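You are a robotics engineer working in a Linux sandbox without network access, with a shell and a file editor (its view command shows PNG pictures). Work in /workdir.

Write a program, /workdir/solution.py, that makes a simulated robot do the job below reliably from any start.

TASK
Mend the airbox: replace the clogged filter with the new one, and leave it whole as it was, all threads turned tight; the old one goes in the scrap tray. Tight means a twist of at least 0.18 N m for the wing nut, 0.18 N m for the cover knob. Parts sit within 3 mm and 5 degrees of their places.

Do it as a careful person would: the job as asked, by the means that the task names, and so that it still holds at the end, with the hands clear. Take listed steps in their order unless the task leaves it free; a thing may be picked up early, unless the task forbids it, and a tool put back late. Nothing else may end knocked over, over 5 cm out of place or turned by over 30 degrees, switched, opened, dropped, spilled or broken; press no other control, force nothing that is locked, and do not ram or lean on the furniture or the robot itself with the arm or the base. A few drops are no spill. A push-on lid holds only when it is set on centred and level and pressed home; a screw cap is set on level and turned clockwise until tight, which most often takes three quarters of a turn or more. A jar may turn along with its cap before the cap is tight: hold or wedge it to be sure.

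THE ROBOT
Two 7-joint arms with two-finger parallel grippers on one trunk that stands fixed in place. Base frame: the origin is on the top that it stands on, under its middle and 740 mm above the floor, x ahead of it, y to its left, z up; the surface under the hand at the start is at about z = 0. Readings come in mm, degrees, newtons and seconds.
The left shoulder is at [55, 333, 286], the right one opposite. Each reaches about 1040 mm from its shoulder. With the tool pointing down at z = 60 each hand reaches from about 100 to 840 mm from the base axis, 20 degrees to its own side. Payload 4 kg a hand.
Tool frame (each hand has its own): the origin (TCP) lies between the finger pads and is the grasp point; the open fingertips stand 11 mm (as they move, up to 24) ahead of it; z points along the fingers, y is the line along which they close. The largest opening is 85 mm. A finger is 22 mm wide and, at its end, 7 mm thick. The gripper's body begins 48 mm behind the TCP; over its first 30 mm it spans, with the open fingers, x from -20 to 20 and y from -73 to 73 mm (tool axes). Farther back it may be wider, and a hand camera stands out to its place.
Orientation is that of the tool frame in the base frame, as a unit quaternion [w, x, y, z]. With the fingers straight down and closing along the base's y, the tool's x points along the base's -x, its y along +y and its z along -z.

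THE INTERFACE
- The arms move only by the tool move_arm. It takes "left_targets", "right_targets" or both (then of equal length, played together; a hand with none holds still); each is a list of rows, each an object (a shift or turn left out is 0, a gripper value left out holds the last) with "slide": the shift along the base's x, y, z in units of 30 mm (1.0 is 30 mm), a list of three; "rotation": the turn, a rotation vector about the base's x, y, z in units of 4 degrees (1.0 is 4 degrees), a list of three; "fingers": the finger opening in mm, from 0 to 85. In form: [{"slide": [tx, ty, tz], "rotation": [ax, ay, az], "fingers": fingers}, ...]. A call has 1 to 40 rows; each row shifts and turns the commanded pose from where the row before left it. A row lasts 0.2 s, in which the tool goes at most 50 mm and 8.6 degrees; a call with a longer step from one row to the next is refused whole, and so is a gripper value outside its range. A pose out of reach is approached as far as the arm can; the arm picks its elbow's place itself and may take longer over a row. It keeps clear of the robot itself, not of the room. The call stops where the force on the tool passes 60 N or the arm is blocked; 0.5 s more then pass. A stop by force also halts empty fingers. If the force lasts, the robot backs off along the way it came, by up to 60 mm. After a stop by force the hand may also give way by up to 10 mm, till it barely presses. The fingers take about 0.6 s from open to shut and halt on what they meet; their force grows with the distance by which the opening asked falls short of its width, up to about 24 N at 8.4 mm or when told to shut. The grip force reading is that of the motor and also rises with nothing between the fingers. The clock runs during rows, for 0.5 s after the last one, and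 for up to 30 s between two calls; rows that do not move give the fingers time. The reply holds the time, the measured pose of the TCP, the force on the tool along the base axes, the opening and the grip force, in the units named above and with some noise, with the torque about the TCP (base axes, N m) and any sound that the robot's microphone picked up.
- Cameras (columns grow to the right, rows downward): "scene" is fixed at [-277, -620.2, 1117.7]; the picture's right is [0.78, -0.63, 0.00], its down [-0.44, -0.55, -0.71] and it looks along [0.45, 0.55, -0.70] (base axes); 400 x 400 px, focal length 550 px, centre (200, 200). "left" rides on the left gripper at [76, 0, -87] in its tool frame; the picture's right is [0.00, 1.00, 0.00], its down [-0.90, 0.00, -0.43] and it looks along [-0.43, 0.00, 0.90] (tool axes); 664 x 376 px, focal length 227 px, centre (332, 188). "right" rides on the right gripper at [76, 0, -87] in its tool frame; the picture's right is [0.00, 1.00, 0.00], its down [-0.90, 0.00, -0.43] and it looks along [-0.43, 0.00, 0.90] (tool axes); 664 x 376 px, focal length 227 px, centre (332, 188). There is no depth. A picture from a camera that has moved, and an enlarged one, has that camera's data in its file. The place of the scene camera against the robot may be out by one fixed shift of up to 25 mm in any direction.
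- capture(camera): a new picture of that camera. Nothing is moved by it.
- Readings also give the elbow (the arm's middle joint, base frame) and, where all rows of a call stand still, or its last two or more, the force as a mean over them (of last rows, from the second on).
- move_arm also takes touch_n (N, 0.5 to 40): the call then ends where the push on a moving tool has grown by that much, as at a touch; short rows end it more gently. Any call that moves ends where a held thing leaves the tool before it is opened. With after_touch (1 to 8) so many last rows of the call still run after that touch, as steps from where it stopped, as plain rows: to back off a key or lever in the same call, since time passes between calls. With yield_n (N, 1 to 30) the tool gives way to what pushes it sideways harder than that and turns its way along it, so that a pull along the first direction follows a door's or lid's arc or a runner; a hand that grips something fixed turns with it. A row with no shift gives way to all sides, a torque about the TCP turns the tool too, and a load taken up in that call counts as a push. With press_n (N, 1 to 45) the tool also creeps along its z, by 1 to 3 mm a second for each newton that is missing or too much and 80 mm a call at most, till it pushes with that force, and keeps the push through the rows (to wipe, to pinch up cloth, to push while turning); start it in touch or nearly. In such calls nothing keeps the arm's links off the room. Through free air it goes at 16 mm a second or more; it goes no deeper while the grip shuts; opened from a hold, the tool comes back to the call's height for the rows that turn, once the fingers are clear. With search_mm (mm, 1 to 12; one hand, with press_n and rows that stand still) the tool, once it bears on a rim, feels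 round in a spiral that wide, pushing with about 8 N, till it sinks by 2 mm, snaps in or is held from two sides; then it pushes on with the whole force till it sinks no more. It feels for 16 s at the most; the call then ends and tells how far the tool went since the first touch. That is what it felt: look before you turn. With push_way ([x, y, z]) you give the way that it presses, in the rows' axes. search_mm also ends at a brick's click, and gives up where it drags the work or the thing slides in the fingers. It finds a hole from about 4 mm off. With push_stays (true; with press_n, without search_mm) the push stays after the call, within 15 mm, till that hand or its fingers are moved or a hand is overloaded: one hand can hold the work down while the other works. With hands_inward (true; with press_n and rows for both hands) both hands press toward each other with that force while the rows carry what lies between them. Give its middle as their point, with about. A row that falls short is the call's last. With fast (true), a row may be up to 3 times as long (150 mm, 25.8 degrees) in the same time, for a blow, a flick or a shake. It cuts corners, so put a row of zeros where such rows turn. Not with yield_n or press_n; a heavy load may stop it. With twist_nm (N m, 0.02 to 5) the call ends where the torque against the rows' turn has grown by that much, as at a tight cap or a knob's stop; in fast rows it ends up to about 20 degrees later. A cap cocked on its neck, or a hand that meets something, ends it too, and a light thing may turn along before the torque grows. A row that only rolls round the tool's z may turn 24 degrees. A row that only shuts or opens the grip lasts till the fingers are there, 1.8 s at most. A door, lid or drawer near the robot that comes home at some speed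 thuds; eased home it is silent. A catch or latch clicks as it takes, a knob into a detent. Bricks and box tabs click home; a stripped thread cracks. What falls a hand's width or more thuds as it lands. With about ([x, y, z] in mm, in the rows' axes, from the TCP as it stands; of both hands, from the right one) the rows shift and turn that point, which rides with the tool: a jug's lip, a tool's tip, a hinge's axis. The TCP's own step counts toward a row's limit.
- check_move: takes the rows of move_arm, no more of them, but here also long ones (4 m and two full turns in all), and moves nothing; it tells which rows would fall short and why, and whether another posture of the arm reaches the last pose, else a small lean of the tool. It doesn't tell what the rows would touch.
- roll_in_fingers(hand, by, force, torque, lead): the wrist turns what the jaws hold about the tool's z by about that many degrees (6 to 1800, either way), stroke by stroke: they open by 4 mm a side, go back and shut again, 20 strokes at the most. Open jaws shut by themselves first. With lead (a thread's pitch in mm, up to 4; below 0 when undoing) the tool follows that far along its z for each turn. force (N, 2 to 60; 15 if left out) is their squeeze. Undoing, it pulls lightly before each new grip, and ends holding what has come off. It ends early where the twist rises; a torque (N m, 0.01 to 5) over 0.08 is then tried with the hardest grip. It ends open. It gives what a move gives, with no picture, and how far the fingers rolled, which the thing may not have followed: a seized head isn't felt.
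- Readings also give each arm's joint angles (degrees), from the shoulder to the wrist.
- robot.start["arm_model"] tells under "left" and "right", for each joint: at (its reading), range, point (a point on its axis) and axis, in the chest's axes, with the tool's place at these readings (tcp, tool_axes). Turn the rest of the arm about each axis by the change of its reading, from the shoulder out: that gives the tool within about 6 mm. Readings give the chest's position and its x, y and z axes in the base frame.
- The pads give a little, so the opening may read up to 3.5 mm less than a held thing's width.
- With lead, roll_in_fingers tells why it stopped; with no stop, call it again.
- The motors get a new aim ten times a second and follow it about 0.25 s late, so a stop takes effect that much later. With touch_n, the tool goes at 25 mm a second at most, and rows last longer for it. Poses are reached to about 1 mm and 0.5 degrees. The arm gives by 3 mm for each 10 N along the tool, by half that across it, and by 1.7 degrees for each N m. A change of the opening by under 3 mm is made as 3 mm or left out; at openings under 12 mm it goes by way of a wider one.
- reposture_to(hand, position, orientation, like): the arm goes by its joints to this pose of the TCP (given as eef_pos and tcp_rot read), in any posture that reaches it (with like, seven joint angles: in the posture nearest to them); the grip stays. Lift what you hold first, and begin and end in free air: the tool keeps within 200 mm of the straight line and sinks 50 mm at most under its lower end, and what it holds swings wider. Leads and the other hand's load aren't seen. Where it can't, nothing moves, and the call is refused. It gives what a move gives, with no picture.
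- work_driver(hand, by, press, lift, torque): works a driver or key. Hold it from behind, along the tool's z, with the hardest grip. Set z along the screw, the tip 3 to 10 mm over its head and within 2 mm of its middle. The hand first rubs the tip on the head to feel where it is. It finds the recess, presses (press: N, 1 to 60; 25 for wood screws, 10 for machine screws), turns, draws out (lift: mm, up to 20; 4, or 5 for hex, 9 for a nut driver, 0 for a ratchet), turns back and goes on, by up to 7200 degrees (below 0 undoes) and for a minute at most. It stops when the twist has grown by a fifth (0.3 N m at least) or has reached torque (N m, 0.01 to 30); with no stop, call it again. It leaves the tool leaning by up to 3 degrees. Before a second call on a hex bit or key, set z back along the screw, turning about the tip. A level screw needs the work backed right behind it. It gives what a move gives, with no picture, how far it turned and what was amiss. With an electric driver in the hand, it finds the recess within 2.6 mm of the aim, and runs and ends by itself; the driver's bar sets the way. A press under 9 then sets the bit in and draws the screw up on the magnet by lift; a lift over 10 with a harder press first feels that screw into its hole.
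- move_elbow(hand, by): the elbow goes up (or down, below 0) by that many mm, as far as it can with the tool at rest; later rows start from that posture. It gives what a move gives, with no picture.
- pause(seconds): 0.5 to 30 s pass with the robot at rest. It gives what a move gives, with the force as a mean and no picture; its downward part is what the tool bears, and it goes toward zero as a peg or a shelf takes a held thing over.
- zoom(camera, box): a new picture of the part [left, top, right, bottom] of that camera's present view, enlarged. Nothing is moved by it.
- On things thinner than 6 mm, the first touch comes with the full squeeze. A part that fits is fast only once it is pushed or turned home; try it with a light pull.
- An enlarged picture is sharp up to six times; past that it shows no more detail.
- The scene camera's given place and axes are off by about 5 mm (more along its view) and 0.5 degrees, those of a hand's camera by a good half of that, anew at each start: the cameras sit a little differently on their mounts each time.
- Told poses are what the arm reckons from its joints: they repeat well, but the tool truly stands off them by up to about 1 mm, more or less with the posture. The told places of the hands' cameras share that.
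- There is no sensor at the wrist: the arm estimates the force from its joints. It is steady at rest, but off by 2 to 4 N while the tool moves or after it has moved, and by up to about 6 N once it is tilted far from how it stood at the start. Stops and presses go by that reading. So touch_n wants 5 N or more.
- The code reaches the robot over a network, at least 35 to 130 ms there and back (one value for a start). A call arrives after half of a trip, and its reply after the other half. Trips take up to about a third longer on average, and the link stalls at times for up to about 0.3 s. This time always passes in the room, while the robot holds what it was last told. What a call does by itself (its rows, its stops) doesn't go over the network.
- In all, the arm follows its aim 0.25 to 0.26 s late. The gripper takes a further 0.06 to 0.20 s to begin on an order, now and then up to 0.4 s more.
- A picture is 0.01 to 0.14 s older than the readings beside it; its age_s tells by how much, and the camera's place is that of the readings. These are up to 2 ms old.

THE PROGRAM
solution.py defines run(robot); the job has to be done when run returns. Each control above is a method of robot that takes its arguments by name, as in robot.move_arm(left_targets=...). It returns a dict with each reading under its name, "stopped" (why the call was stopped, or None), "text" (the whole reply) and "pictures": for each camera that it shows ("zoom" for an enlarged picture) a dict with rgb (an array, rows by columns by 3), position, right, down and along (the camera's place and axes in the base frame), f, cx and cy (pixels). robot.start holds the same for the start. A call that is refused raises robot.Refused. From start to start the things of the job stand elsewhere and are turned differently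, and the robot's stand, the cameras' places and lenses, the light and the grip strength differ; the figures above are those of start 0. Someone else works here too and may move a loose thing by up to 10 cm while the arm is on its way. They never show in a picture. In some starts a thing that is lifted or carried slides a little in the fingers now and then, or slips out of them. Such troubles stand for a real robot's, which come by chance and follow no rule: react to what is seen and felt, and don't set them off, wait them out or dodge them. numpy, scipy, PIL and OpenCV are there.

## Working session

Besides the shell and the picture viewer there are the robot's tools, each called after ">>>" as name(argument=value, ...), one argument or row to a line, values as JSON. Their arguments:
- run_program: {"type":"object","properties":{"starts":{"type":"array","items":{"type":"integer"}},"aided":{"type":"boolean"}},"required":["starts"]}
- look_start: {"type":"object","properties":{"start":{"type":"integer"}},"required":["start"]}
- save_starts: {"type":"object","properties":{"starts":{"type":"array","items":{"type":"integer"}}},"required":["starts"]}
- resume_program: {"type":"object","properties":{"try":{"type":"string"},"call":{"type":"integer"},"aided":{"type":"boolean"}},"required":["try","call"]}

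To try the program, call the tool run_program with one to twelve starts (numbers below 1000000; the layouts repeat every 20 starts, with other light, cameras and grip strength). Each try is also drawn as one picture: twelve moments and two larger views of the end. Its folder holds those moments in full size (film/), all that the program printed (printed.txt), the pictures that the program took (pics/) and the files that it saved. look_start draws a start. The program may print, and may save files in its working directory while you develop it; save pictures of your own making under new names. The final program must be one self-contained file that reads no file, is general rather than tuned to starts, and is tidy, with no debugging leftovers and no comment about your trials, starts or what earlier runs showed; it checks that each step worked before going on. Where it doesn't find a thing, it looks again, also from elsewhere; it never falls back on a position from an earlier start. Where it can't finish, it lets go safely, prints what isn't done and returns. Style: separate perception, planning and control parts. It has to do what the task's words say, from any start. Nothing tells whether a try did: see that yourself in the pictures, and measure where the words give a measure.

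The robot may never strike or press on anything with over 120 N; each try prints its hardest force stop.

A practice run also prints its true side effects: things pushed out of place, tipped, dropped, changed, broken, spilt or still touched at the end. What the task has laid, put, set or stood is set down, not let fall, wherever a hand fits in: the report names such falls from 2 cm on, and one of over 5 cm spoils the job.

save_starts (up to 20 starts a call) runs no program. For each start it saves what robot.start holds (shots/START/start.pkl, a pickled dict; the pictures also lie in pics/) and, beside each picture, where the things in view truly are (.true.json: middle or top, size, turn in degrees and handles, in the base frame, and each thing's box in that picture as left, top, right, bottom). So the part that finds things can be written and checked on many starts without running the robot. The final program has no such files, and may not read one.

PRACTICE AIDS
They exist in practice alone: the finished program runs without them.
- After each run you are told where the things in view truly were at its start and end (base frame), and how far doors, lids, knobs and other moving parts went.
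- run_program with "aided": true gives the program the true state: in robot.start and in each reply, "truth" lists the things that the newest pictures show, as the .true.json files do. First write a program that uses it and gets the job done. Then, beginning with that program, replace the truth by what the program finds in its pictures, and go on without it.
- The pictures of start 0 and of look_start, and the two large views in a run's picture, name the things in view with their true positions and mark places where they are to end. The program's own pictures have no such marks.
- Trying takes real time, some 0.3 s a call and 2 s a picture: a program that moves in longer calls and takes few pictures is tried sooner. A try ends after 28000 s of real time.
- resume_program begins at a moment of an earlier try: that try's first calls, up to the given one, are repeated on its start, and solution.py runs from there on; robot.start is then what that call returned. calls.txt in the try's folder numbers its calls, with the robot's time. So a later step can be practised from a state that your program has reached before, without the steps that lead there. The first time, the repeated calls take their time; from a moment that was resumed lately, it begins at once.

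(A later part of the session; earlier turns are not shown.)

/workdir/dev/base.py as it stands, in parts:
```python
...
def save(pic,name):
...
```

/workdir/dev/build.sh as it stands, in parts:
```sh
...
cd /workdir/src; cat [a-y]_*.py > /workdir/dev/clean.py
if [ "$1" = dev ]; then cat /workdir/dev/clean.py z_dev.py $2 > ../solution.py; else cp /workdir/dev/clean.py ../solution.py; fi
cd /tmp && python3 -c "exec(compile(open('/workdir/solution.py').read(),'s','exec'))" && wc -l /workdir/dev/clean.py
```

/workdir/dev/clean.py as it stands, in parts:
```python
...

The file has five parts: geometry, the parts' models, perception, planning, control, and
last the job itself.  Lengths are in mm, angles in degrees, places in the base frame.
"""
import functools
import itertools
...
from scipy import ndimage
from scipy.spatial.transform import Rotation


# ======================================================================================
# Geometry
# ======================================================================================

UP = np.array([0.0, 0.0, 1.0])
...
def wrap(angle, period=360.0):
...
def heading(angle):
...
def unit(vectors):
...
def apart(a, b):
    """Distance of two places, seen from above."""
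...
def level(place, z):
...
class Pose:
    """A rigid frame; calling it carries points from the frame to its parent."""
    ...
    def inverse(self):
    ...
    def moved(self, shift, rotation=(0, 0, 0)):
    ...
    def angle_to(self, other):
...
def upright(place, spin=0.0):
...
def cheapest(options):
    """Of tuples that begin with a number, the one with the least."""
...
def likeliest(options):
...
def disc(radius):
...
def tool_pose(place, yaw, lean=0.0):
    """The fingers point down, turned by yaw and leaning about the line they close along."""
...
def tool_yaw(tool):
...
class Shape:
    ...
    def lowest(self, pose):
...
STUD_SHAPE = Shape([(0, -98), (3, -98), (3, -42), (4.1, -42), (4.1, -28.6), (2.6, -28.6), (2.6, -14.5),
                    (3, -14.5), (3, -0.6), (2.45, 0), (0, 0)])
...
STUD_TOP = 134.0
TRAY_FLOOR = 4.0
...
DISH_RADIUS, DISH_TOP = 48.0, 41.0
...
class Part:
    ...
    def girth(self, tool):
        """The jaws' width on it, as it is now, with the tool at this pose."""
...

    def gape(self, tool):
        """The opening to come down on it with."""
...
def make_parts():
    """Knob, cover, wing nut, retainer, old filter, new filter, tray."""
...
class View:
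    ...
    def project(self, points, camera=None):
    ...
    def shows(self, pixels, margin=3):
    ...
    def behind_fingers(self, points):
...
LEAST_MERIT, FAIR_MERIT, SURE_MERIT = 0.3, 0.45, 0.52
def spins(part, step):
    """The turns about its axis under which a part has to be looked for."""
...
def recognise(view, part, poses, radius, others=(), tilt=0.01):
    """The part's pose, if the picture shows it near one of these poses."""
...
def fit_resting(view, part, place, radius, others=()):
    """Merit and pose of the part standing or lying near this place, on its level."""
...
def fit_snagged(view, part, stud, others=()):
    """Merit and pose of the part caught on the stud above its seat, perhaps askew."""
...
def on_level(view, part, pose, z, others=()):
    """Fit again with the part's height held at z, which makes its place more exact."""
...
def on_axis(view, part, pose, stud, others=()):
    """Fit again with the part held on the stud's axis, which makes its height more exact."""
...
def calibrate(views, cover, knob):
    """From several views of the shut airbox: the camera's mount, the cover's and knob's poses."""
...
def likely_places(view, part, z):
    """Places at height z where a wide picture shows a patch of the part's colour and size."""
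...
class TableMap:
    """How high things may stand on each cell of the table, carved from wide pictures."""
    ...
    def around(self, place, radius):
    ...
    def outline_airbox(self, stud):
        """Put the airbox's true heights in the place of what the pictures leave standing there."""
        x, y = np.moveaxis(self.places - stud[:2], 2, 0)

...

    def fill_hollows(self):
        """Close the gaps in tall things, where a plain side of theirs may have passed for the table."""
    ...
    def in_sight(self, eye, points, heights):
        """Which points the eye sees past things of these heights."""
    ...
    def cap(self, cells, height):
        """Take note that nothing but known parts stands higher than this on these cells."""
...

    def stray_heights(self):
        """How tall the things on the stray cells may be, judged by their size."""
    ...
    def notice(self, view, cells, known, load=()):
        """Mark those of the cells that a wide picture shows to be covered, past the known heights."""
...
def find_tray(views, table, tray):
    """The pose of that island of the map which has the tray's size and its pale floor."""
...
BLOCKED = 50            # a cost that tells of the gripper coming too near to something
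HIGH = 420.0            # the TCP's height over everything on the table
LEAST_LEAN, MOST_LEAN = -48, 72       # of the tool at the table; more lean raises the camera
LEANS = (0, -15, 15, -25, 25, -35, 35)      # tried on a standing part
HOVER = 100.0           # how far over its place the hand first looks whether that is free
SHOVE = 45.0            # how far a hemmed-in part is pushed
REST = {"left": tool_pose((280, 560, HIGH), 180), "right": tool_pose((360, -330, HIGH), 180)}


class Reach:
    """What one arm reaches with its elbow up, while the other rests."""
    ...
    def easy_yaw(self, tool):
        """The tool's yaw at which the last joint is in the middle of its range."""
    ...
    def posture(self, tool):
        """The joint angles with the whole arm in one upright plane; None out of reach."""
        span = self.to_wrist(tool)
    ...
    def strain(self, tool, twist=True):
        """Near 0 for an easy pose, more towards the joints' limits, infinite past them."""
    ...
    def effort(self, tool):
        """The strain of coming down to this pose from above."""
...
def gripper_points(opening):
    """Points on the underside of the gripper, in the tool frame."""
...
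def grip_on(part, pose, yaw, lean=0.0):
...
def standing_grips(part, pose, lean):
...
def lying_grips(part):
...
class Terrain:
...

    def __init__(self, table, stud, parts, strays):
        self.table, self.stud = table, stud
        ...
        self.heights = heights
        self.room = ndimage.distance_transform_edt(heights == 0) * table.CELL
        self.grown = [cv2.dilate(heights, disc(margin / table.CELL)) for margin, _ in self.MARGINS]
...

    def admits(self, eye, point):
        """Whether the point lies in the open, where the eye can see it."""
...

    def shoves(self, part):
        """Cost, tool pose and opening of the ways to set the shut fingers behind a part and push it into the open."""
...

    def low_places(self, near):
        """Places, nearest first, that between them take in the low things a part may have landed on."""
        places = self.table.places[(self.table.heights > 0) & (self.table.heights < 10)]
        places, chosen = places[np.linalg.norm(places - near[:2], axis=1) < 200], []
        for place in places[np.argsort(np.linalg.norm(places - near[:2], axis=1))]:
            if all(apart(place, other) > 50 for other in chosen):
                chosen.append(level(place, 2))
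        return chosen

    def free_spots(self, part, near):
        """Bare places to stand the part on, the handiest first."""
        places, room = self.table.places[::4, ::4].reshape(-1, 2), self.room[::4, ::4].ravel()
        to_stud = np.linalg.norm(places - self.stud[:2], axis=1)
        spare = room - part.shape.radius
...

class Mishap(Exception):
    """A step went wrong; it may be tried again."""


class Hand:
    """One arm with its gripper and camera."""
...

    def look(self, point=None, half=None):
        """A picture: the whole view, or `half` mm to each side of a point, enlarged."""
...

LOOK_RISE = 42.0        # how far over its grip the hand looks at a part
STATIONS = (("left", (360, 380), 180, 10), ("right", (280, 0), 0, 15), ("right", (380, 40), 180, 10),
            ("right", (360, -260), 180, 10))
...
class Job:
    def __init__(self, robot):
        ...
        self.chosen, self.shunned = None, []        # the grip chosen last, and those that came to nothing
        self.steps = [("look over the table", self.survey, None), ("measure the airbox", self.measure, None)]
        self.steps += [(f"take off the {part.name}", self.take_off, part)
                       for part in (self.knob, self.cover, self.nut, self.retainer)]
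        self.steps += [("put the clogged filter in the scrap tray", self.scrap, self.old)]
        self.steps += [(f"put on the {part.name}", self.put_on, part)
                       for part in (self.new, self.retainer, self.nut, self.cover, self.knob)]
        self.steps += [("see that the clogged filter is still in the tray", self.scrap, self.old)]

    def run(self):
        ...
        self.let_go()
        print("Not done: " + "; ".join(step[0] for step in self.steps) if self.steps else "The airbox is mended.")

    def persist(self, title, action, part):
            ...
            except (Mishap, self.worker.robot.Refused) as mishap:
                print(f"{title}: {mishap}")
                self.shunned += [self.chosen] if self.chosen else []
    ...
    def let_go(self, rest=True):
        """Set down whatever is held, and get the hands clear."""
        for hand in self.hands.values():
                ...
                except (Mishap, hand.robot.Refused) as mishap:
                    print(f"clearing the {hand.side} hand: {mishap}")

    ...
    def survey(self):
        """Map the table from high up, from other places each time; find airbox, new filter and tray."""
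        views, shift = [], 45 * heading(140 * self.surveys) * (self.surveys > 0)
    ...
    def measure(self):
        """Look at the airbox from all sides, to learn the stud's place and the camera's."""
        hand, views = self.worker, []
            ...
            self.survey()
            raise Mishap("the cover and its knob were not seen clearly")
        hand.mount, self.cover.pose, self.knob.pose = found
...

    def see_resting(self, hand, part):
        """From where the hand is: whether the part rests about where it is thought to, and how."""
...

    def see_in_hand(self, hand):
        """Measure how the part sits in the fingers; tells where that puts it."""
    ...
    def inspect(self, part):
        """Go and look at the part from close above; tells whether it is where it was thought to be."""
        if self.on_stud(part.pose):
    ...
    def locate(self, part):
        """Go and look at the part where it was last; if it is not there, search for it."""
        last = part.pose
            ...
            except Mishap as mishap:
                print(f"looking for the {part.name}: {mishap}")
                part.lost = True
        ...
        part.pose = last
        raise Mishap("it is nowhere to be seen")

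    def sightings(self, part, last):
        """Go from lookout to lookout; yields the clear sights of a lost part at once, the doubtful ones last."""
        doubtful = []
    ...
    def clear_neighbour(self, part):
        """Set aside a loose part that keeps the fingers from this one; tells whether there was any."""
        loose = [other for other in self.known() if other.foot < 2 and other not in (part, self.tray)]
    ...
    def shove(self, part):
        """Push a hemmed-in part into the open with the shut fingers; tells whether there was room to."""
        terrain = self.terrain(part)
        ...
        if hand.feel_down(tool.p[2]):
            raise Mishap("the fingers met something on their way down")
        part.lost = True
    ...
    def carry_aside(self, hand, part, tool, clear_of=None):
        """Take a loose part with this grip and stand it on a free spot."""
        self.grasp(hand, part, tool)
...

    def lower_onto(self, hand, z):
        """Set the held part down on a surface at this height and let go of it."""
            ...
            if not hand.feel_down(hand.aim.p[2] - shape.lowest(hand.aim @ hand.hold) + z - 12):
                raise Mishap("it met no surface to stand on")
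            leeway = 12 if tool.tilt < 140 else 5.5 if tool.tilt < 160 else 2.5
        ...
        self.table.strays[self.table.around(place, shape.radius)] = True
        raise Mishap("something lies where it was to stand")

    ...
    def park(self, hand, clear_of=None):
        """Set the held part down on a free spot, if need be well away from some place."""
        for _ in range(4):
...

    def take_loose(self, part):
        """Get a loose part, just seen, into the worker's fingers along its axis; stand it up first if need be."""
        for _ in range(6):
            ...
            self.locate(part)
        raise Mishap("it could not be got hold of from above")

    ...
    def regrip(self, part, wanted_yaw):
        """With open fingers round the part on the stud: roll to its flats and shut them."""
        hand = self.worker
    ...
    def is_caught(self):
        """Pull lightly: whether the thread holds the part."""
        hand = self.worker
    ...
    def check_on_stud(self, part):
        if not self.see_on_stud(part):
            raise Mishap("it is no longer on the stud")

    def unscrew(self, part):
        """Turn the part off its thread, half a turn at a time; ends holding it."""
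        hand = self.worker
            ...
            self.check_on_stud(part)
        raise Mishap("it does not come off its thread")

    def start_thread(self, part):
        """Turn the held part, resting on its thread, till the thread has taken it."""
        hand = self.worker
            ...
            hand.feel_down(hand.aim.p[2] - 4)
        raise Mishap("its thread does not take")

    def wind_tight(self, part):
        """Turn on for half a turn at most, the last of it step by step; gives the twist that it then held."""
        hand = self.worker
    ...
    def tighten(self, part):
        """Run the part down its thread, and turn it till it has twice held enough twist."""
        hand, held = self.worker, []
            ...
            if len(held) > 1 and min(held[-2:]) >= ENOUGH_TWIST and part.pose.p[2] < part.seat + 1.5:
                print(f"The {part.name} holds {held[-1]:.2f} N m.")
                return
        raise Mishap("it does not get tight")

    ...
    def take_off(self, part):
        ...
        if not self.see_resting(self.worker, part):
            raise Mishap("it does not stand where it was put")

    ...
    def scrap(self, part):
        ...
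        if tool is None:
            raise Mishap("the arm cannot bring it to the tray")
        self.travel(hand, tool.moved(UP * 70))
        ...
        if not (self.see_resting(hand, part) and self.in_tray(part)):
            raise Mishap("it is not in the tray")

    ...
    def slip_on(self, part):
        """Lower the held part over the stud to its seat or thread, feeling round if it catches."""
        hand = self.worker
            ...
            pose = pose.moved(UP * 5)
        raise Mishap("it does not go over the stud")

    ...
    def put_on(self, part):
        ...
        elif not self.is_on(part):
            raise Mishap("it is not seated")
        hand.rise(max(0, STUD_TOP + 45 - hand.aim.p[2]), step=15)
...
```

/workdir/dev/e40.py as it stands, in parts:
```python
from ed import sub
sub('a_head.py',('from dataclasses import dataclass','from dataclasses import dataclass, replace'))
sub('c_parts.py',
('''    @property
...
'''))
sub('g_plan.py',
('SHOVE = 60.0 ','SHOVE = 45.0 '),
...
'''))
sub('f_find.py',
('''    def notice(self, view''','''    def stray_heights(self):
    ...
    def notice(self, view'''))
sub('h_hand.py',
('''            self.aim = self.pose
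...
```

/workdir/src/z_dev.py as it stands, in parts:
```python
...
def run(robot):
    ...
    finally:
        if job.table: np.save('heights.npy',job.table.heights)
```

View /workdir/dev/v.png

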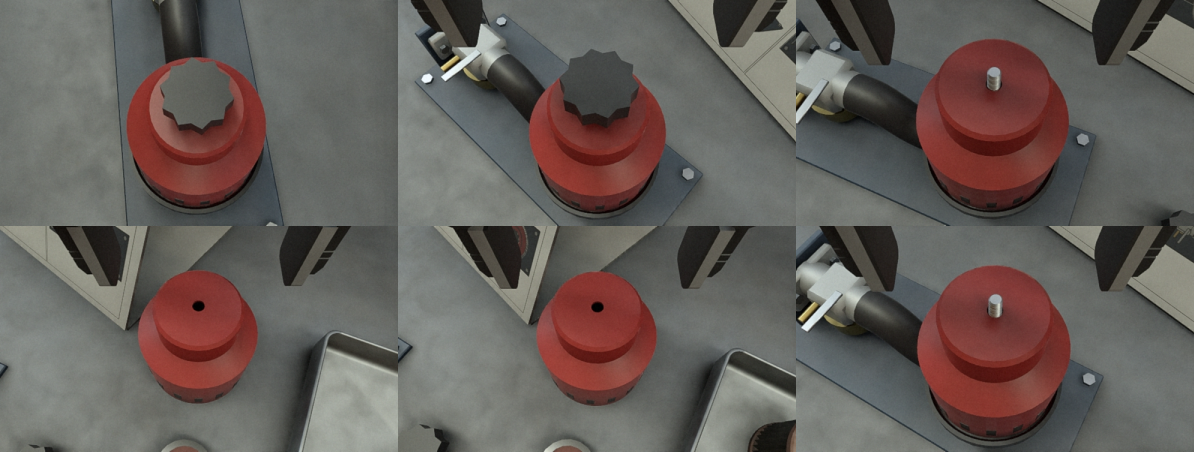

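```bash
cd /workdir; cp -r src dev/src_029; cp dev/clean.py dev/banked_029.py; cd src
cat > f_scene.py <<'E'


class Scene:
    """What is known of the table: its map, the stud's place, and where each part was last seen."""

    def __init__(self):
        self.parts = make_parts()
        self.knob, self.cover, self.nut, self.retainer, self.old, self.new, self.tray = self.parts
        self.table, self.stud = None, None

    def known(self):
        return [part for part in self.parts if part.pose and not part.lost]

    def over_stud(self, z, spin=0.0):
        return upright(level(self.stud, z), spin)

    def on_stud(self, pose):
        return apart(pose.p, self.stud) < 10.5 and pose.p[2] > 25 and pose.tilt < 35

    def is_fitted(self, part):
        """Whether the part sits squarely on its seat, or has begun on its thread."""
        highest = part.thread - 0.8 if part.pitch else part.seat + 1.5
        return apart(part.pose.p, self.stud) < 2.5 and part.pose.tilt < 4 and 25 < part.pose.p[2] < highest

    def is_aside(self, part):
        """Whether the part rests on the table, clear of the airbox."""
        return apart(part.middle, self.stud) >= 70 + part.shape.radius and part.foot <= 15

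    def in_tray(self, part):
        x, y, z = self.tray.pose.inverse()(part.middle)
        return abs(x) < 50 and abs(y) < 35 and z < 40

    def screens(self, part, place):
        """The bodies that may hide some of the part if its middle is at this place."""
        return [(STUD_SHAPE, Pose(self.stud))] + [
            (other.shape, other.pose) for other in self.known()
            if other is not part and other.middle[2] > place[2] and apart(other.middle, place) < 90]

    def heights(self, *without, strays=True):
        """The table's map with the stud on it, and all known parts but these."""
        table = self.table
        heights = np.maximum(table.heights, table.stray_heights() * strays)
        heights[table.around(self.stud, 10)] = STUD_TOP
        for part in (part for part in self.known() if part not in without):
            points = part.pose(part.shape.points)
            corners = cv2.convexHull(np.column_stack(table.cells(points)[::-1]).astype(np.int32))
            stroke = 1 if part is self.tray else cv2.FILLED
            cells = cv2.drawContours(np.zeros(table.SIZE, np.uint8), [corners], 0, 1, stroke) > 0
            heights[cells] = np.maximum(heights[cells], points[:, 2].max())
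        return heights

    def chart(self, views, shoulders):
        """Make the map from wide pictures in which the cover and the new filter have been spotted."""
        table = TableMap(views)
        self.tray.pose = find_tray(views, table, self.tray)
        missing = [part.name for part in (self.cover, self.new, self.tray) if part.pose is None]
        if missing:
            raise Mishap("found no " + " and no ".join(missing))
        if self.stud is None:
            self.stud = level(self.cover.middle, STUD_TOP)
            self.knob.pose = self.over_stud(self.knob.seat)
        for part in self.known():
            if part.foot < 10:
                table.cap(table.around(part.middle, part.shape.radius + 20), TRAY_FLOOR * (part is self.tray))
        table.outline_airbox(self.stud)
        table.fill_hollows()
        table.outline_robot(shoulders)
        self.table = table


class Sight:
    """Brings the scene up to date from pictures that a hand takes from where it is."""

    def __init__(self, scene, worker):
        self.scene, self.worker = scene, worker

    @staticmethod
    def spot(hand, view, part, z):
        """Look more closely at what might be the part, standing at height z, in a wide picture."""
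        shape = part.shape
        for place in likely_places(view, part, z + shape.middle[2])[:8]:
            closer = hand.look(place, 1.5 * shape.bound + 15)
            pose = recognise(closer, part, [upright(level(place, z))], 0.5 * shape.bound + 12)
            if pose:
                return Pose(level(pose.p, z), pose.R)
        return None

    def note_strays(self, hand):
        """Note what lies below the hand that was not there before."""
        table = self.scene.table
        known = cv2.dilate(self.scene.heights(hand.load, strays=False), disc(15 / table.CELL))
        table.notice(hand.look(), table.around(hand.aim.p, 110), known, hand.pose(hand.load_points))

    def on_stud(self, part):
        """Whether the part sits on the stud, and how."""
        scene, shape = self.scene, part.shape
        heights = np.linspace(part.seat, part.thread, 3) if part.pitch else [part.seat]
        poses = [scene.over_stud(z, spin) for z in heights for spin in spins(part, 6)]
        view = self.worker.look(level(scene.stud, part.seat + shape.height * 0.7), shape.radius + 18)
        others = scene.screens(part, poses[0](shape.middle))
        pose = recognise(view, part, poses, 4, others)
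        if pose and part.pitch and scene.on_stud(pose):
            pose = on_axis(view, part, pose, scene.stud, others)
        elif pose and abs(pose.p[2] - part.seat) < 2:
            pose = on_level(view, part, pose, part.seat, others)
        part.pose, part.lost = pose or part.pose, pose is None
        return not part.lost

    def snagged(self, part):
        """Whether the part hangs on the stud above its seat, and how."""
        scene = self.scene
        middle = level(scene.stud, part.seat + 15) + part.shape.middle
        view = self.worker.look(middle, part.shape.radius + 30)
        merit, pose = fit_snagged(view, part, scene.stud, scene.screens(part, middle))
        if merit > FAIR_MERIT and scene.on_stud(pose):
            part.pose, part.lost = pose, False
        return not part.lost

    def resting(self, hand, part):
        """Whether the part rests about where it is thought to, and how."""
        place = level(part.middle, part.foot if part.foot > 25 else 1.0)
        view, others = hand.look(part.middle, part.shape.bound + 22), self.scene.screens(part, part.middle)
        merit, pose = fit_resting(view, part, place, 18, others)
        part.lost = merit < LEAST_MERIT
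        if part.lost:
            return False
        foot = part.shape.lowest(pose)
        floor = min((0.0, TRAY_FLOOR), key=lambda z: abs(z - foot))
        if hand is not self.worker:
            pose = pose.moved(UP * (np.round(place[2] - 1) - foot))
        elif abs(foot - floor) < 2:
            pose = on_level(view, part, pose, pose.p[2] + floor - foot, others)
        part.pose = pose
        self.scene.table.mark_strays(part.middle, part.shape.bound + 10, False)
        return True

    def in_hand(self, hand):
        """Measure how the held part sits in the fingers; tells where that puts it."""
        part, tool = hand.load, hand.pose
        part.pose = expected = tool @ hand.hold
        turns = np.arange(-30, 31, 6) if part.shape.period else [0]
        view = hand.look(expected(part.shape.middle * 1.4), part.shape.radius + 20)
        others, pinch = [(STUD_SHAPE, Pose(self.scene.stud))], Pose(expected(UP * part.pinch))
        for pivots in ((0,), (-8, 8, -16, 16), (-24, 24, -32, 32)):
            swung = [pinch.moved(0, tool.R[:, 1] * a) @ pinch.inverse() @ expected for a in pivots]
            poses = [pose.moved(-UP * drop, pose.axis * a) for pose in swung for drop in (0, 5, 10, 15) for a in turns]
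            pose = recognise(view, part, poses, 4, others, tilt=3)
            if pose:
                break
        if pose is None:
            raise Mishap("it is not to be seen in the fingers")
        if np.linalg.norm(np.cross(pose.axis, expected.axis)) < 0.025 and abs(pose.p[2] - expected.p[2]) < 1.2:
            straight = expected.moved(pose.p - expected.p, UP * wrap(pose.spin - expected.spin))
            pose = on_level(view, part, straight, expected.p[2], others)
        part.pose, hand.hold = pose, tool.inverse() @ pose
        return pose

    def tray_shift(self, hand):
        """How far the tray, below the loaded hand, stands from where it was thought to."""
        tray, believed = self.scene.tray, self.scene.tray.pose
        poses = [believed.moved(0, UP * spin) for spin in (-6, -3, 0, 3, 6)]
        seen = recognise(hand.look(), tray, poses, 28, [(hand.load.shape, hand.pose @ hand.hold)])
        tray.pose = seen and upright(level(seen.p, 0), seen.spin)
        if seen is None:
            self.scene.table.mark_strays(believed.p, 150, True)
            raise Mishap("the tray is not where it was")
        return tray.pose.p - believed.p

    def scan(self, hand, part, last):
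        """Merit and pose of the likeliest sight of a part that was lost at this last place."""
        scene, shape, view = self.scene, part.shape, hand.look()
        eye, middle, heights = view.camera.p, min(shape.middle[2], shape.radius), scene.heights(strays=False)

        def in_the_open(point):
            return scene.table.in_sight(eye, point[None], heights)[0]

        patches = sorted(likely_places(view, part, middle), key=lambda place: apart(place, last))
        places = [level(place, 1) for place in patches if in_the_open(level(place, shape.height + 12))][:8]
        if apart(eye, last) < 150:
            deck = max([other.deck for other in scene.known() if scene.on_stud(other.pose)] + [DISH_TOP - 5])
            places += [level(scene.stud, deck)] + scene.table.low_places(last)[:10]
        fits = [(0.0, None)]
        for place in places:
            centre = place + UP * middle
            if view.shows(view.project(centre), 12) and not view.behind_fingers(centre[None])[0]:
                closer = hand.look(centre, shape.bound + 44)
                merit, pose = fit_resting(closer, part, place, 40, scene.screens(part, centre))
                if pose and (place[2] > 25 or in_the_open(pose(shape.middle) + UP * 20)):
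                    fits.append((merit, pose))
                if fits[-1][0] > FAIR_MERIT:
                    break
        return likeliest(fits)
E
cat > g_planner.py <<'E'


class Planner:
    """Chooses hands, grips, places and routes for the scene as it is known; moves nothing."""

    def __init__(self, scene, hands, worker):
        self.scene, self.hands, self.worker = scene, hands, worker
        self.chosen, self.shunned = None, []        # the grip chosen last, and those that came to nothing

    def terrain(self, *without):
        return Terrain(self.scene.table, self.scene.heights(*without))

    def work_yaw(self):
        """The yaw from which the worker can turn half a turn clockwise on the stud."""
        return self.worker.reach.easy_yaw(tool_pose(self.scene.stud, 0)) + 90

    @staticmethod
    def route(terrain, hand, goal, opening=None):
        points = np.vstack([gripper_points(max(hand.width, opening or 0)), hand.load_points[::3]])
        return terrain.route(hand.reach, hand.aim, goal, hand.yaw_change(goal), points)

    def outlook(self, part, grip):
        """The tool's pose for a close look at a part before this grip."""
        terrain, tool = self.terrain(part), grip.moved(-LOOK_RISE * grip.axis)
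        while terrain.crowding(tool, part.opening) >= BLOCKED and tool.p[2] < grip.p[2] + HOVER:
            tool = tool.moved(UP * 10)
        return tool

    def lookouts(self, place):
        """Hands and poses to search from: first above the place, then over the whole table."""
        terrain, near = self.terrain(), []
        for hand, turned in itertools.product(self.hands.values(), (70, -110, -20)):
            tool = tool_pose(level(place, 260), hand.reach.easy_yaw(tool_pose(place, 0)) + turned, 10)
            if hand.reach.strain(tool) < 5 and terrain.crowding(tool, 85) < BLOCKED:
                near.append((hand, tool))
        stations = sorted(STATIONS, key=lambda station: apart(station[1].p, place))
        return near[:3] + [(self.hands[side], tool) for side, tool in stations]

    def handiest(self, terrain, grips):
        """Cost, tool pose and hand of the best of these grips for either hand."""
        options = []
        for hand in self.hands.values():
            cost, tool = terrain.best_grip(hand.reach, grips, shunned=self.shunned)
            options.append((cost + 3 * (hand is not self.worker), tool, hand))
        return cheapest(options)

    def righting_grip(self, terrain, part):
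        """Cost, tool pose and hand for a lying part, with an eye to where it could then be stood up."""
        groups, weighed = lying_grips(part), []
        options = [(*terrain.best_grip(hand.reach, grips, shunned=self.shunned), hand)
                   for hand in self.hands.values() for grips in groups]
        options.sort(key=lambda option: option[0])
        for cost, tool, hand in options[:10]:
            if cost >= BLOCKED or weighed and cheapest(weighed)[0] < cost + 8:
                break
            ways = settings(part, tool.inverse() @ part.pose, part.girth(tool), tool_yaw(tool))
            parkings = terrain.parkings(hand.reach, ways, self.parking_spots(terrain, part, tool.p)[::2])
            weighed += [(cost + setting, (cost, tool, hand)) for setting, _ in parkings[:1]]
        return cheapest(weighed)[1] if weighed else options[0]

    def grip(self, part):
        """Cost, tool pose and hand for a loose part: the worker's, along the part's axis, if it can."""
        hand, terrain = self.worker, self.terrain(part)
        if part.lies:
            cost, tool, hand = self.righting_grip(terrain, part)
        else:
            grips = standing_grips(part, part.pose, 0)
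            cost, tool = terrain.best_grip(hand.reach, grips, self.work_yaw(), self.shunned)
            if cost >= BLOCKED:
                cost, tool, hand = self.handiest(terrain, all_grips(part))
        if tool is None:
            raise Mishap("it is out of reach")
        self.chosen = tool
        return cost, tool, hand

    def hindrance(self, part):
        """The loose part that keeps the fingers from this one, if there is any."""
        scene = self.scene
        loose = [other for other in scene.known() if other.foot < 2 and other not in (part, scene.tray)]
        if not loose or self.handiest(self.terrain(part, *loose), all_grips(part))[0] >= BLOCKED:
            return None
        return min(loose, key=lambda other: apart(other.middle, part.middle) - other.shape.bound)

    def shove(self, part):
        """Cost, tool pose and hand for pushing a hemmed-in part into the open."""
        terrain = self.terrain(part)
        cost, tool, hand = self.handiest(terrain, terrain.shoves(part))
        if cost < BLOCKED:
            self.chosen = tool
        return cost, tool, hand

    def parking_spots(self, terrain, part, near):
        """Free spots from which the worker can take the part again from above."""
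        reach, yaw = self.worker.reach, self.work_yaw()
        return [spot for spot in terrain.free_spots(part, near, self.scene.stud)[:500]
                if reach.effort(grip_on(part, upright(spot), yaw)) < 1.5]

    def parking(self, hand, clear_of=None):
        """The tool's pose for setting the held part down, if need be well away from some place."""
        part, terrain, shortlist = hand.load, self.terrain(hand.load), []
        spots = [spot for spot in self.parking_spots(terrain, part, hand.aim.p)
                 if clear_of is None or apart(spot, clear_of) > 170]
        ways = settings(part, hand.hold, hand.span, tool_yaw(hand.aim))
        stands = (cheapest(ways)[1] @ hand.hold).tilt <= part.recovers
        for group in [ways] if stands else [[way] for way in ways[:12]]:
            for cost, tool in terrain.parkings(hand.reach, group, spots)[:20 if stands else 4]:
                regrip, _ = terrain.best_grip(self.worker.reach, regrips(part, tool @ hand.hold))
                shortlist.append((cost + regrip, tool))
        if not shortlist:
            raise Mishap("there is no free spot for it")
        shortlist.sort(key=lambda option: option[0])
        return cheapest((30 * cost + self.route(terrain, hand, tool)[0], tool) for cost, tool in shortlist[:6])[1]

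    def tray_setting(self, part, standing):
        """Cost and pose of the tool for setting a part in the tray, given its pose for doing so at the origin."""
        floor = self.scene.tray.pose.p + UP * TRAY_FLOOR
        tools = [(0, upright(floor, yaw) @ standing, 85) for yaw in range(0, 360, 15)]
        return self.terrain(part).best_grip(self.worker.reach, tools)

    def scrapping_grip(self, part):
        """The grip on a part on the stud that lets the worker bring it to the tray."""
        terrain, options = self.terrain(part), []
        for lean in LEANS:
            cost, tool = terrain.best_grip(self.worker.reach, standing_grips(part, part.pose, lean), self.work_yaw())
            options.append((cost + self.tray_setting(part, grip_on(part, Pose(), 0, lean))[0], tool))
        return cheapest(options)[1]
E
cat > h_mover.py <<'E'


class Mover:
    """Brings a hand from one place to another, clear of the table's things and of the other hand."""

    def __init__(self, planner):
        self.planner = planner

    @staticmethod
    def fly(hand, goal):
        """Go to a pose high over the table."""
        hand.rise(max(0, HIGH - 50 - hand.aim.p[2]), step=45, fingers=85)
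        try:
            hand.swing(goal)
        except hand.robot.Refused:
            hand.move(goal)

    def rest(self, hand):
        if np.linalg.norm(hand.aim.p - REST[hand.side].p) > 10:
            self.fly(hand, REST[hand.side])

    def travel(self, hand, goal, opening=None):
        """Up, across and down to the goal, no higher than the things on the way call for."""
        for other in self.planner.hands.values():
            if other is not hand:
                self.rest(other)
        if hand.is_contorted and not hand.load:
            self.fly(hand, tool_pose((330, hand.reach.shoulder[1] / 4, HIGH - 50), tool_yaw(goal)))
        terrain, step = self.planner.terrain(hand.load), 22 if hand.load else 45
        _, z, aside = self.planner.route(terrain, hand, goal, opening)
        if z > hand.aim.p[2]:
            hand.rise(z - hand.aim.p[2], step)
        hand.cross(at_least(goal, z), step, aside, opening)
        if z > goal.p[2] + 1 and terrain.crowding(goal, hand.width) < BLOCKED:
            hand.move(goal, step)
        elif z > goal.p[2] + 1 and hand.feel_down(goal.p[2]):
            raise Mishap("the hand met something on its way down")

    def grasp(self, hand, part, tool):
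        """Come down on the part from above and shut the fingers on it."""
        if apart(hand.aim.p, tool.p) > 45 or hand.aim.angle_to(tool) > 20:
            self.travel(hand, tool.moved(UP * LOOK_RISE), part.gape(tool))
        hand.move(Pose(level(tool.p, max(hand.aim.p[2], tool.p[2] + 5)), tool.R), fingers=part.gape(tool))
        if hand.feel_down(tool.p[2]) and hand.pose.p[2] > tool.p[2] + 2 * part.lies:
            raise Mishap("the fingers met something on their way down")
        hand.close(part)
E
cat > i_job.py <<'E'


# ======================================================================================
# Skills: perception, planning and control working together
# ======================================================================================

class Skill:
    """What every skill works with; the worker is the hand that does all work on the airbox."""

    def __init__(self, sight, planner, mover):
        self.sight, self.planner, self.mover = sight, planner, mover
        self.scene, self.hands, self.worker = planner.scene, planner.hands, planner.worker


class Finding(Skill):
    """Goes and looks for things."""

    surveys = 0

    def survey(self):
        """Map the table from high up, from other places each time; find airbox, new filter and tray."""
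        scene, views = self.scene, []
        shift = 45 * heading(140 * self.surveys) * (self.surveys > 0)
        self.surveys += 1
        for side, tool in STATIONS:
            hand = self.hands[side]
            self.mover.fly(hand, tool.moved(shift))
            views.append(hand.look())
            for part, z in ((scene.cover, scene.cover.seat), (scene.new, 0)):
                part.pose = part.pose or self.sight.spot(hand, views[-1], part, z)
            if hand is not self.worker:
                self.mover.rest(hand)
        scene.chart(views, [hand.reach.shoulder for hand in self.hands.values()])

    def measure(self):
        """Look at the airbox from all sides, to learn the stud's place and the camera's."""
        scene, hand, views = self.scene, self.worker, []
        hand.mount = Pose()
        for turned, z in ((60, 290), (20, 195), (-70, 195), (-160, 195), (-220, 290), (-240, 195)):
            self.mover.travel(hand, tool_pose(level(scene.stud, z), self.planner.work_yaw() + turned), 85)
            views.append(hand.look(level(scene.stud, 115), 60))
        found = calibrate(views, scene.cover, scene.knob)
        if found is None:
            scene.cover.pose = scene.stud = None
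            self.survey()
            raise Mishap("the cover and its knob were not seen clearly")
        hand.mount, scene.cover.pose, scene.knob.pose = found
        scene.stud = level(scene.knob.pose.p, STUD_TOP)
        for part in (scene.nut, scene.retainer, scene.old):
            part.pose = scene.over_stud(part.seat)

    def inspect(self, part):
        """Go and look at the part from close above; tells whether it is where it was thought to be."""
        stud, hand = self.scene.stud, self.worker
        if self.scene.on_stud(part.pose):
            above = max(STUD_TOP, part.seat + part.shape.height) + 32
            yaw = tool_yaw(hand.aim) if apart(hand.aim.p, stud) < 20 else self.planner.work_yaw()
            self.mover.travel(hand, tool_pose(level(stud, above), yaw), part.opening)
            return self.sight.on_stud(part) or self.sight.snagged(part)
        part.pose = part.righted
        _, tool, hand = self.planner.grip(part)
        self.mover.travel(hand, tool.moved(UP * HOVER), part.opening)
        self.sight.note_strays(hand)
        _, tool, hand = self.planner.grip(part)
        self.mover.travel(hand, self.planner.outlook(part, tool), part.opening)
        return self.sight.resting(hand, part)

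    def sightings(self, part, last):
        """Go from lookout to lookout; yields the clear sights of a lost part at once, the doubtful ones last."""
        doubtful = []
        for hand, tool in self.planner.lookouts(last):
            self.mover.travel(hand, tool, 85)
            merit, pose = self.sight.scan(hand, part, last)
            if merit > FAIR_MERIT:
                yield pose
            elif merit > LEAST_MERIT:
                doubtful.append((merit, pose))
        for _, pose in sorted(doubtful, key=lambda fit: -fit[0]):
            yield pose

    def locate(self, part):
        """Go and look at the part where it was last; if it is not there, search for it."""
        scene, last = self.scene, part.pose
        if part.lost and apart(last.p, scene.stud) < 30:
            part.pose = scene.over_stud(part.seat)
        if (not part.lost or scene.on_stud(part.pose)) and self.inspect(part):
            return
        for pose in self.sightings(part, last.p):
            part.pose, part.lost = pose, False
            scene.table.mark_strays(part.middle, part.shape.bound + 45, False)
            try:
                if self.inspect(part):
                    return
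            except Mishap as mishap:
                print(f"looking for the {part.name}: {mishap}")
                part.lost = True
                for hand in self.hands.values():
                    hand.withdraw()
        part.pose = last
        raise Mishap("it is nowhere to be seen")


class Handling(Skill):
    """Picks loose parts up and sets them down."""

    def __init__(self, finding):
        super().__init__(finding.sight, finding.planner, finding.mover)
        self.finding = finding

    def take(self, part):
        """Get a loose part, just seen, into the worker's fingers along its axis; stand it up first if need be."""
        for _ in range(6):
            cost, tool, hand = self.planner.grip(part)
            if hand is self.worker and cost < BLOCKED and part.is_square_to(tool):
                self.mover.grasp(hand, part, tool)
                hand.rise(12, step=4)
                return
            if cost < BLOCKED or not (self.clear_hindrance(part) or self.shove(part)):
                self.carry_aside(hand, part, tool)
            self.finding.locate(part)
        raise Mishap("it could not be got hold of from above")

    def carry_aside(self, hand, part, tool, clear_of=None):
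        """Take a loose part with this grip and stand it on a free spot."""
        self.mover.grasp(hand, part, tool)
        hand.rise(12, step=4)
        self.sight.in_hand(hand)
        self.park(hand, clear_of)

    def clear_hindrance(self, part):
        """Set aside a loose part that keeps the fingers from this one; tells whether there was any."""
        other = self.planner.hindrance(part)
        if other is None:
            return False
        self.finding.locate(other)
        cost, tool, hand = self.planner.grip(other)
        if cost < BLOCKED:
            self.carry_aside(hand, other, tool, part.middle)
        return cost < BLOCKED

    def shove(self, part):
        """Push a hemmed-in part into the open with the shut fingers; tells whether there was room to."""
        cost, tool, hand = self.planner.shove(part)
        if cost >= BLOCKED:
            return False
        shift = SHOVE * unit(level(part.middle - tool.p, 0))
        self.mover.travel(hand, tool.moved(UP * 30), 0)
        if hand.feel_down(tool.p[2]):
            raise Mishap("the fingers met something on their way down")
        part.lost = True
        hand.move(tool.moved(shift), step=4, touch_n=10)
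        part.pose, part.lost = part.pose.moved(level(hand.pose.p - tool.p, 0) - shift / 8), False
        hand.move(hand.aim.moved(-shift / 15))
        hand.rise(LOOK_RISE, step=15)
        return True

    def park(self, hand, clear_of=None):
        """Set the held part down on a free spot, if need be well away from some place."""
        table, shape = self.scene.table, hand.load.shape
        for _ in range(4):
            tool = self.planner.parking(hand, clear_of)
            self.mover.travel(hand, tool.moved(UP * 60))
            self.sight.note_strays(hand)
            if not table.strays[table.around((tool @ hand.hold)(shape.middle), shape.radius + 22)].any():
                break
        self.set_down(hand, 0)

    def put_in_tray(self):
        hand, part = self.worker, self.worker.load
        _, tool = self.planner.tray_setting(part, stance(part.shape, hand.hold, hand.span))
        if tool is None:
            raise Mishap("the arm cannot bring it to the tray")
        self.mover.travel(hand, tool.moved(UP * 70))
        hand.move(hand.aim.moved(self.sight.tray_shift(hand)))
        self.set_down(hand, TRAY_FLOOR)

    def set_down(self, hand, z):
        """Lower the held part till it bears on a surface at this height, and let go of it."""
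        shape = hand.load.shape
        hand.rise(min(0, z + 30 - shape.lowest(hand.aim @ hand.hold)), step=22)
        for _ in range(3):
            pose = self.sight.in_hand(hand)
            place = level(pose(shape.middle), shape.lowest(pose) + 5)
            most = np.clip(185 - hand.aim.tilt, 30, MOST_LEAN)
            tool = upright(place, tool_yaw(hand.aim)) @ stance(shape, hand.hold, hand.span, most)
            if hand.aim.angle_to(tool) > 2.5:
                hand.move(tool, step=10)
            if not hand.feel_down(hand.aim.p[2] - shape.lowest(hand.aim @ hand.hold) + z - 12):
                raise Mishap("it met no surface to stand on")
            leeway = 12 if tool.tilt < 140 else 5.5 if tool.tilt < 160 else 2.5
            if abs(shape.lowest(hand.pose @ hand.hold) - z) < max(leeway, 9 * (hand is not self.worker)):
                hand.release()
                hand.rise(LOOK_RISE, step=15)
                return
            hand.rise(8)
        self.scene.table.mark_strays(place, shape.radius, True)
        raise Mishap("something lies where it was to stand")


class Fitting(Skill):
    """Takes parts off the stud and puts them on it."""

    ENOUGH_TWIST, AIMED_TWIST = 0.28, 0.5       # N m; the task asks for 0.18

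    def take(self, part, tool=None):
        """Get a part, just seen on the stud, off it; ends holding it."""
        if part.pitch:
            self.unscrew(part)
        else:
            self.mover.grasp(self.worker, part, tool or grip_on(part, part.pose, self.planner.work_yaw()))
        self.lift_off()

    def lift_off(self):
        hand = self.worker
        hand.rise(np.clip(STUD_TOP - (hand.aim @ hand.hold).p[2], 0, 14), step=3)
        hand.rise(STUD_TOP + 10 - (hand.aim @ hand.hold).p[2], step=12)

    def slip_on(self, part):
        """Lower the held part over the stud to its seat or thread, feeling round if it catches."""
        scene, hand, end = self.scene, self.worker, part.thread or part.seat
        self.sight.in_hand(hand)
        spin = part.pose.spin + self.planner.work_yaw() - tool_yaw(hand.aim) if part.pitch or part is scene.new else 0
        self.mover.travel(hand, scene.over_stud(STUD_TOP + 10, spin) @ hand.hold.inverse())
        rounds = [np.zeros(3)] * 3 + [r * heading(a) for r in (0.8, 1.6) for a in (0, 180, 60, 240, 120, 300)]
        pose = self.sight.in_hand(hand)
        for offset in rounds:
            tool = scene.over_stud(pose.p[2], spin).moved(offset) @ hand.hold.inverse()
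            hand.move(tool)
            hand.move(tool.moved(-UP * 1.5))
            hand.feel_down(hand.aim.p[2] - (pose.p[2] - end) - 2)
            pose = self.sight.in_hand(hand)
            if pose.p[2] < end + 1.3:
                return
            hand.rise(5)
            pose = pose.moved(UP * 5)
        raise Mishap("it does not go over the stud")

    def regrip(self, part, wanted_yaw):
        """With open fingers round the part on the stud: roll to its flats and shut them."""
        hand, easy = self.worker, self.planner.work_yaw() - 90
        yaw = wanted_yaw + wrap(part.pose.spin - wanted_yaw, part.shape.period)
        tool = grip_on(part, self.scene.over_stud(part.pose.p[2]), yaw)
        joint = hand.reading("joint angles")[6]
        change = (yaw - easy) - (joint + wrap(tool_yaw(hand.aim) - easy - joint))
        if abs(change) > 1:
            hand.roll(change)
        if hand.aim.p[2] > tool.p[2] + 5:
            self.mover.grasp(hand, part, tool)
        else:
            hand.move(tool)
            hand.close(part)

    def is_caught(self):
        """Pull lightly: whether the thread holds the part."""
        hand = self.worker
        before = hand.pose.p[2]
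        hand.rise(3)
        caught = hand.pose.p[2] - before < 1.5
        hand.rise(-3)
        return caught

    def check(self, part):
        if not self.sight.on_stud(part):
            raise Mishap("it is no longer on the stud")

    def unscrew(self, part):
        """Turn the part off its thread, half a turn at a time; ends holding it."""
        hand = self.worker
        for _ in range(24):
            self.regrip(part, self.planner.work_yaw() - 180)
            hand.roll(180, part.pitch)
            if part.pose.p[2] > part.thread - 2.5 and not self.is_caught():
                return
            hand.release()
            self.check(part)
        raise Mishap("it does not come off its thread")

    def start_thread(self, part):
        """Turn the held part, resting on its thread, till the thread has taken it."""
        hand, stud = self.worker, self.scene.stud
        for _ in range(3):
            hand.rise(-1)
            hand.follow(hand.helix(stud, -180, part.pitch, 8), twist_nm=self.AIMED_TWIST)
            hand.rise(1)
            if self.is_caught():
                hand.release()
                self.check(part)
                return
            hand.follow(hand.helix(stud, wrap(self.planner.work_yaw() - tool_yaw(hand.aim) - 90) + 90, 0, 8))
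            hand.feel_down(hand.aim.p[2] - 4)
        raise Mishap("its thread does not take")

    def wind_tight(self, part):
        """Turn on for half a turn at most, the last of it step by step; gives the twist that it then held."""
        hand = self.worker
        start, shut = tool_yaw(hand.aim), hand.width
        hand.follow(hand.helix(hand.aim.p, -165, part.pitch, 3), twist_nm=0.3)
        twists = [0.0]
        while len(twists) < 12 and wrap(start - tool_yaw(hand.aim) - 90) < 95:
            hand.follow(hand.helix(hand.aim.p, -4, part.pitch, 4), linger=2)
            twists.append(hand.twist)
            if np.mean(twists[-2:]) > self.AIMED_TWIST or hand.width > shut + 0.7:
                break
        hand.release()
        return twists[-1] - hand.twist

    def tighten(self, part):
        """Run the part down its thread, and turn it till it has twice held enough twist."""
        hand, held = self.worker, []
        for _ in range(30):
            self.regrip(part, self.planner.work_yaw())
            if part.pose.p[2] - part.seat > part.pitch:
                hand.roll(-180, part.pitch, twist_nm=self.AIMED_TWIST)
                hand.release()
            else:
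                held.append(self.wind_tight(part))
            self.check(part)
            if len(held) > 1 and min(held[-2:]) >= self.ENOUGH_TWIST and part.pose.p[2] < part.seat + 1.5:
                print(f"The {part.name} holds {held[-1]:.2f} N m.")
                return
        raise Mishap("it does not get tight")


# ======================================================================================
# The job
# ======================================================================================

class Job:
    """The steps in their order; each begins by looking where its part is, so it can be tried again."""

    TRIES = 6

    def __init__(self, robot):
        readings = dict(robot.start)
        self.failures = (Mishap, robot.Refused)
        self.hands = {side: Hand(robot, side, readings) for side in ("right", "left")}
        self.worker, self.scene = self.hands["right"], Scene()
        self.sight = Sight(self.scene, self.worker)
        self.planner = Planner(self.scene, self.hands, self.worker)
        self.mover = Mover(self.planner)
        self.finding = Finding(self.sight, self.planner, self.mover)
        self.fitting = Fitting(self.sight, self.planner, self.mover)
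        self.handling = Handling(self.finding)

    def steps(self):
        scene = self.scene
        stack = [scene.knob, scene.cover, scene.nut, scene.retainer]
        return [("look over the table", self.finding.survey), ("measure the airbox", self.finding.measure),
                *((f"take off the {part.name}", self.take_off, part) for part in stack),
                ("put the clogged filter in the scrap tray", self.scrap, scene.old),
                *((f"put on the {part.name}", self.put_on, part) for part in [scene.new] + stack[::-1]),
                ("see that the clogged filter is still in the tray", self.scrap, scene.old)]

    def run(self):
        steps = self.steps()
        try:
            while steps and self.persist(*steps[0]):
                steps.pop(0)
        finally:
            self.let_go()
            print("Not done: " + "; ".join(step[0] for step in steps) if steps else "The airbox is mended.")

    def persist(self, title, action, *parts):
        """Try a step till it has worked, avoiding the grips that came to nothing; tells whether it has."""
        planner = self.planner
        planner.shunned = []
        for attempt in range(self.TRIES):
            planner.chosen = None
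            try:
                action(*parts)
                return True
            except self.failures as mishap:
                print(f"{title}: {mishap}")
                planner.shunned += [planner.chosen] if planner.chosen else []
                self.let_go(rest=attempt % 2 == 1)
        return False

    def let_go(self, rest=True):
        """Set down whatever is held, and get the hands clear."""
        for hand in self.hands.values():
            for action in [self.unload, Hand.withdraw] + [self.mover.rest] * rest:
                try:
                    action(hand)
                except self.failures as mishap:
                    print(f"clearing the {hand.side} hand: {mishap}")

    def unload(self, hand):
        if hand.load and self.scene.on_stud(hand.pose @ hand.hold):
            if hand.load.pitch and self.fitting.is_caught():
                hand.release()
            else:
                self.fitting.lift_off()
        if hand.load:
            self.handling.park(hand)

    def pick_up(self, part, tool=None):
        if self.scene.on_stud(part.pose):
            self.fitting.take(part, tool)
        else:
            self.handling.take(part)

    def take_off(self, part):
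        self.finding.locate(part)
        if not self.scene.is_aside(part):
            self.pick_up(part)
            self.handling.park(self.worker)
            if not self.sight.resting(self.worker, part):
                raise Mishap("it does not stand where it was put")

    def scrap(self, part):
        scene = self.scene
        if scene.tray.pose is None:
            self.finding.survey()
        self.finding.locate(part)
        if part.fell or not scene.in_tray(part):
            self.pick_up(part, self.planner.scrapping_grip(part) if scene.on_stud(part.pose) else None)
            self.handling.put_in_tray()
            if not (self.sight.resting(self.worker, part) and scene.in_tray(part)):
                raise Mishap("it is not in the tray")

    def put_on(self, part):
        hand = self.worker
        self.finding.locate(part)
        if part.fell or not self.scene.is_fitted(part):
            self.pick_up(part)
            self.fitting.slip_on(part)
            if part.pitch:
                self.fitting.start_thread(part)
            else:
                hand.release()
                self.finding.locate(part)
        if part.pitch:
            self.fitting.tighten(part)
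        elif not self.scene.is_fitted(part):
            raise Mishap("it is not seated")
        hand.rise(max(0, STUD_TOP + 45 - hand.aim.p[2]), step=15)


def run(robot):
    Job(robot).run()
E
cd ../dev; cat > e41.py <<'E'
from ed import sub
sub('a_head.py',
(('The file has five parts','import functools'),'''From the stud's foot up, the airbox is filter, retainer, wing nut, cover and cover knob.  The
right hand works on the stud; the left one only fetches what the right cannot reach.

The file's sections: geometry, models of the parts, perception, planning, control, the skills
that join these three, and the job.  Lengths are in mm, angles in degrees, places in the base
frame.
"""
'''),
('''from scipy.spatial.transform import Rotation

''','''from scipy.spatial.transform import Rotation


class Mishap(Exception):
    """A step went wrong; it may be tried again."""

'''))
sub('c_parts.py',
('''    def gape(self, tool):''','''    def is_square_to(self, tool):
        """Whether the tool, at this pose, takes it the way that it is held on the stud."""
        return not self.lies and tool.axis @ self.pose.axis < -0.995 and self.girth(tool) == self.width

    def gape(self, tool):'''))
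sub('f_find.py',
('''    def fill_hollows(self):''','''    def outline_robot(self, shoulders):
        """Put in the foot of the robot's trunk and the columns under its shoulders."""
        trunk = self.around(np.zeros(3), 50)
        self.heights[trunk] = np.maximum(self.heights[trunk], 90)
        for shoulder in shoulders:
            self.heights[self.around(shoulder, 58)] = 420

    def fill_hollows(self):'''),
('''    def stray_heights(self):''','''    def low_places(self, near):
        """Places, nearest first, that between them take in the low things a part may have landed on."""
        places, chosen = self.places[(self.heights > 0) & (self.heights < 10) & self.around(near, 200)], []
        for place in places[np.argsort(np.linalg.norm(places - near[:2], axis=1))]:
            if all(apart(place, other) > 50 for other in chosen):
                chosen.append(level(place, 2))
        return chosen

    def mark_strays(self, place, radius, covered):
        self.strays[self.around(place, radius)] = covered

    def stray_heights(self):'''))
sub('g_plan.py',
('''SHOVE = 45.0 ''','''LOOK_RISE = 42.0        # how far over its grip the hand looks at a part
SHOVE = 45.0 '''),
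('''(360, -330, HIGH), 180)}
''','''(360, -330, HIGH), 180)}
STATIONS = (("left", tool_pose((360, 380, HIGH), 180, 10)), ("right", tool_pose((280, 0, HIGH), 0, 15)),
            ("right", tool_pose((380, 40, HIGH), 180, 10)), ("right", tool_pose((360, -260, HIGH), 180, 10)))
'''),
(('    def __init__(self, table, stud, parts','        self.room ='),'''    def __init__(self, table, heights):
        self.table, self.heights = table, heights
'''),
(('    def admits(self','    def shoves'),''),
(('    def low_places(self','    def free_spots'),''),
('def free_spots(self, part, near):','def free_spots(self, part, near, stud):'),
('self.stud[:2]','stud[:2]'))
sub('h_hand.py',
('''class Mishap(Exception):
    """A step went wrong; it may be tried again."""


''',''),
('''    def look(self, point''','''    def withdraw(self):
        """Open the fingers and go up; what is still held is first lowered till it bears on something."""
        if self.load:
            self.feel_down(0)
            self.release()
        self.fingers(min(85, max(self.width + 8, 46)))
        self.rise(max(0, 200 - self.aim.p[2]), step=15)

    def look(self, point'''))
sub('z_dev.py',("if job.table: np.save('heights.npy',job.table.heights)","if job.scene.table: np.save('heights.npy',job.scene.table.heights)"))
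E
python3 e41.py; cd ../src; ls; python3 - <<'E'
s=open('zz_drops.txt').read()
for a,b in [('job.steps[:6]','job.steps()[:6]'),('job.locate','job.finding.locate'),('job.take_loose','job.handling.take'),('job.retainer','sc.retainer'),('job.nut','sc.nut'),('job.knob','sc.knob'),('job.new','sc.new'),('h=job.worker','h=job.worker; sc=job.scene'),('job.terrain','job.planner.terrain'),('free_spots(part,job.stud)','free_spots(part,sc.stud,sc.stud)'),('job.travel','job.mover.travel'),('job.park','job.handling.park'),('job.see_resting','job.sight.resting'),('job.table','sc.table')]: s=s.replace(a,b)
open('zz_drops.txt','w').write(s)
E
cd ../dev; sed -i 's/see_in_hand/in_hand/g; s/see_resting/>resting/g; s/lower_onto/set_down/g; s/take_loose/take/g' tr.sh dr.sh; ./build.sh dev; awk 'length>120{print FILENAME":"FNR": "$0}' ../src/[a-y]*.py
```

```text
a_head.py
b_shape.py
c_parts.py
d_view.py
e_fit.py
f_find.py
f_scene.py
g_plan.py
g_planner.py
h_hand.py
h_mover.py
i_job.py
z_dev.py
zz_chaos.txt
zz_drops.txt
zz_elbow.txt
2079 /workdir/dev/clean.py
../src/g_plan.py:122:         tools = [pinch_at(waist, waist[2] - part.foot, width, way + 180 * (sign < 0), sign * lean, aside) for way in ways]
```

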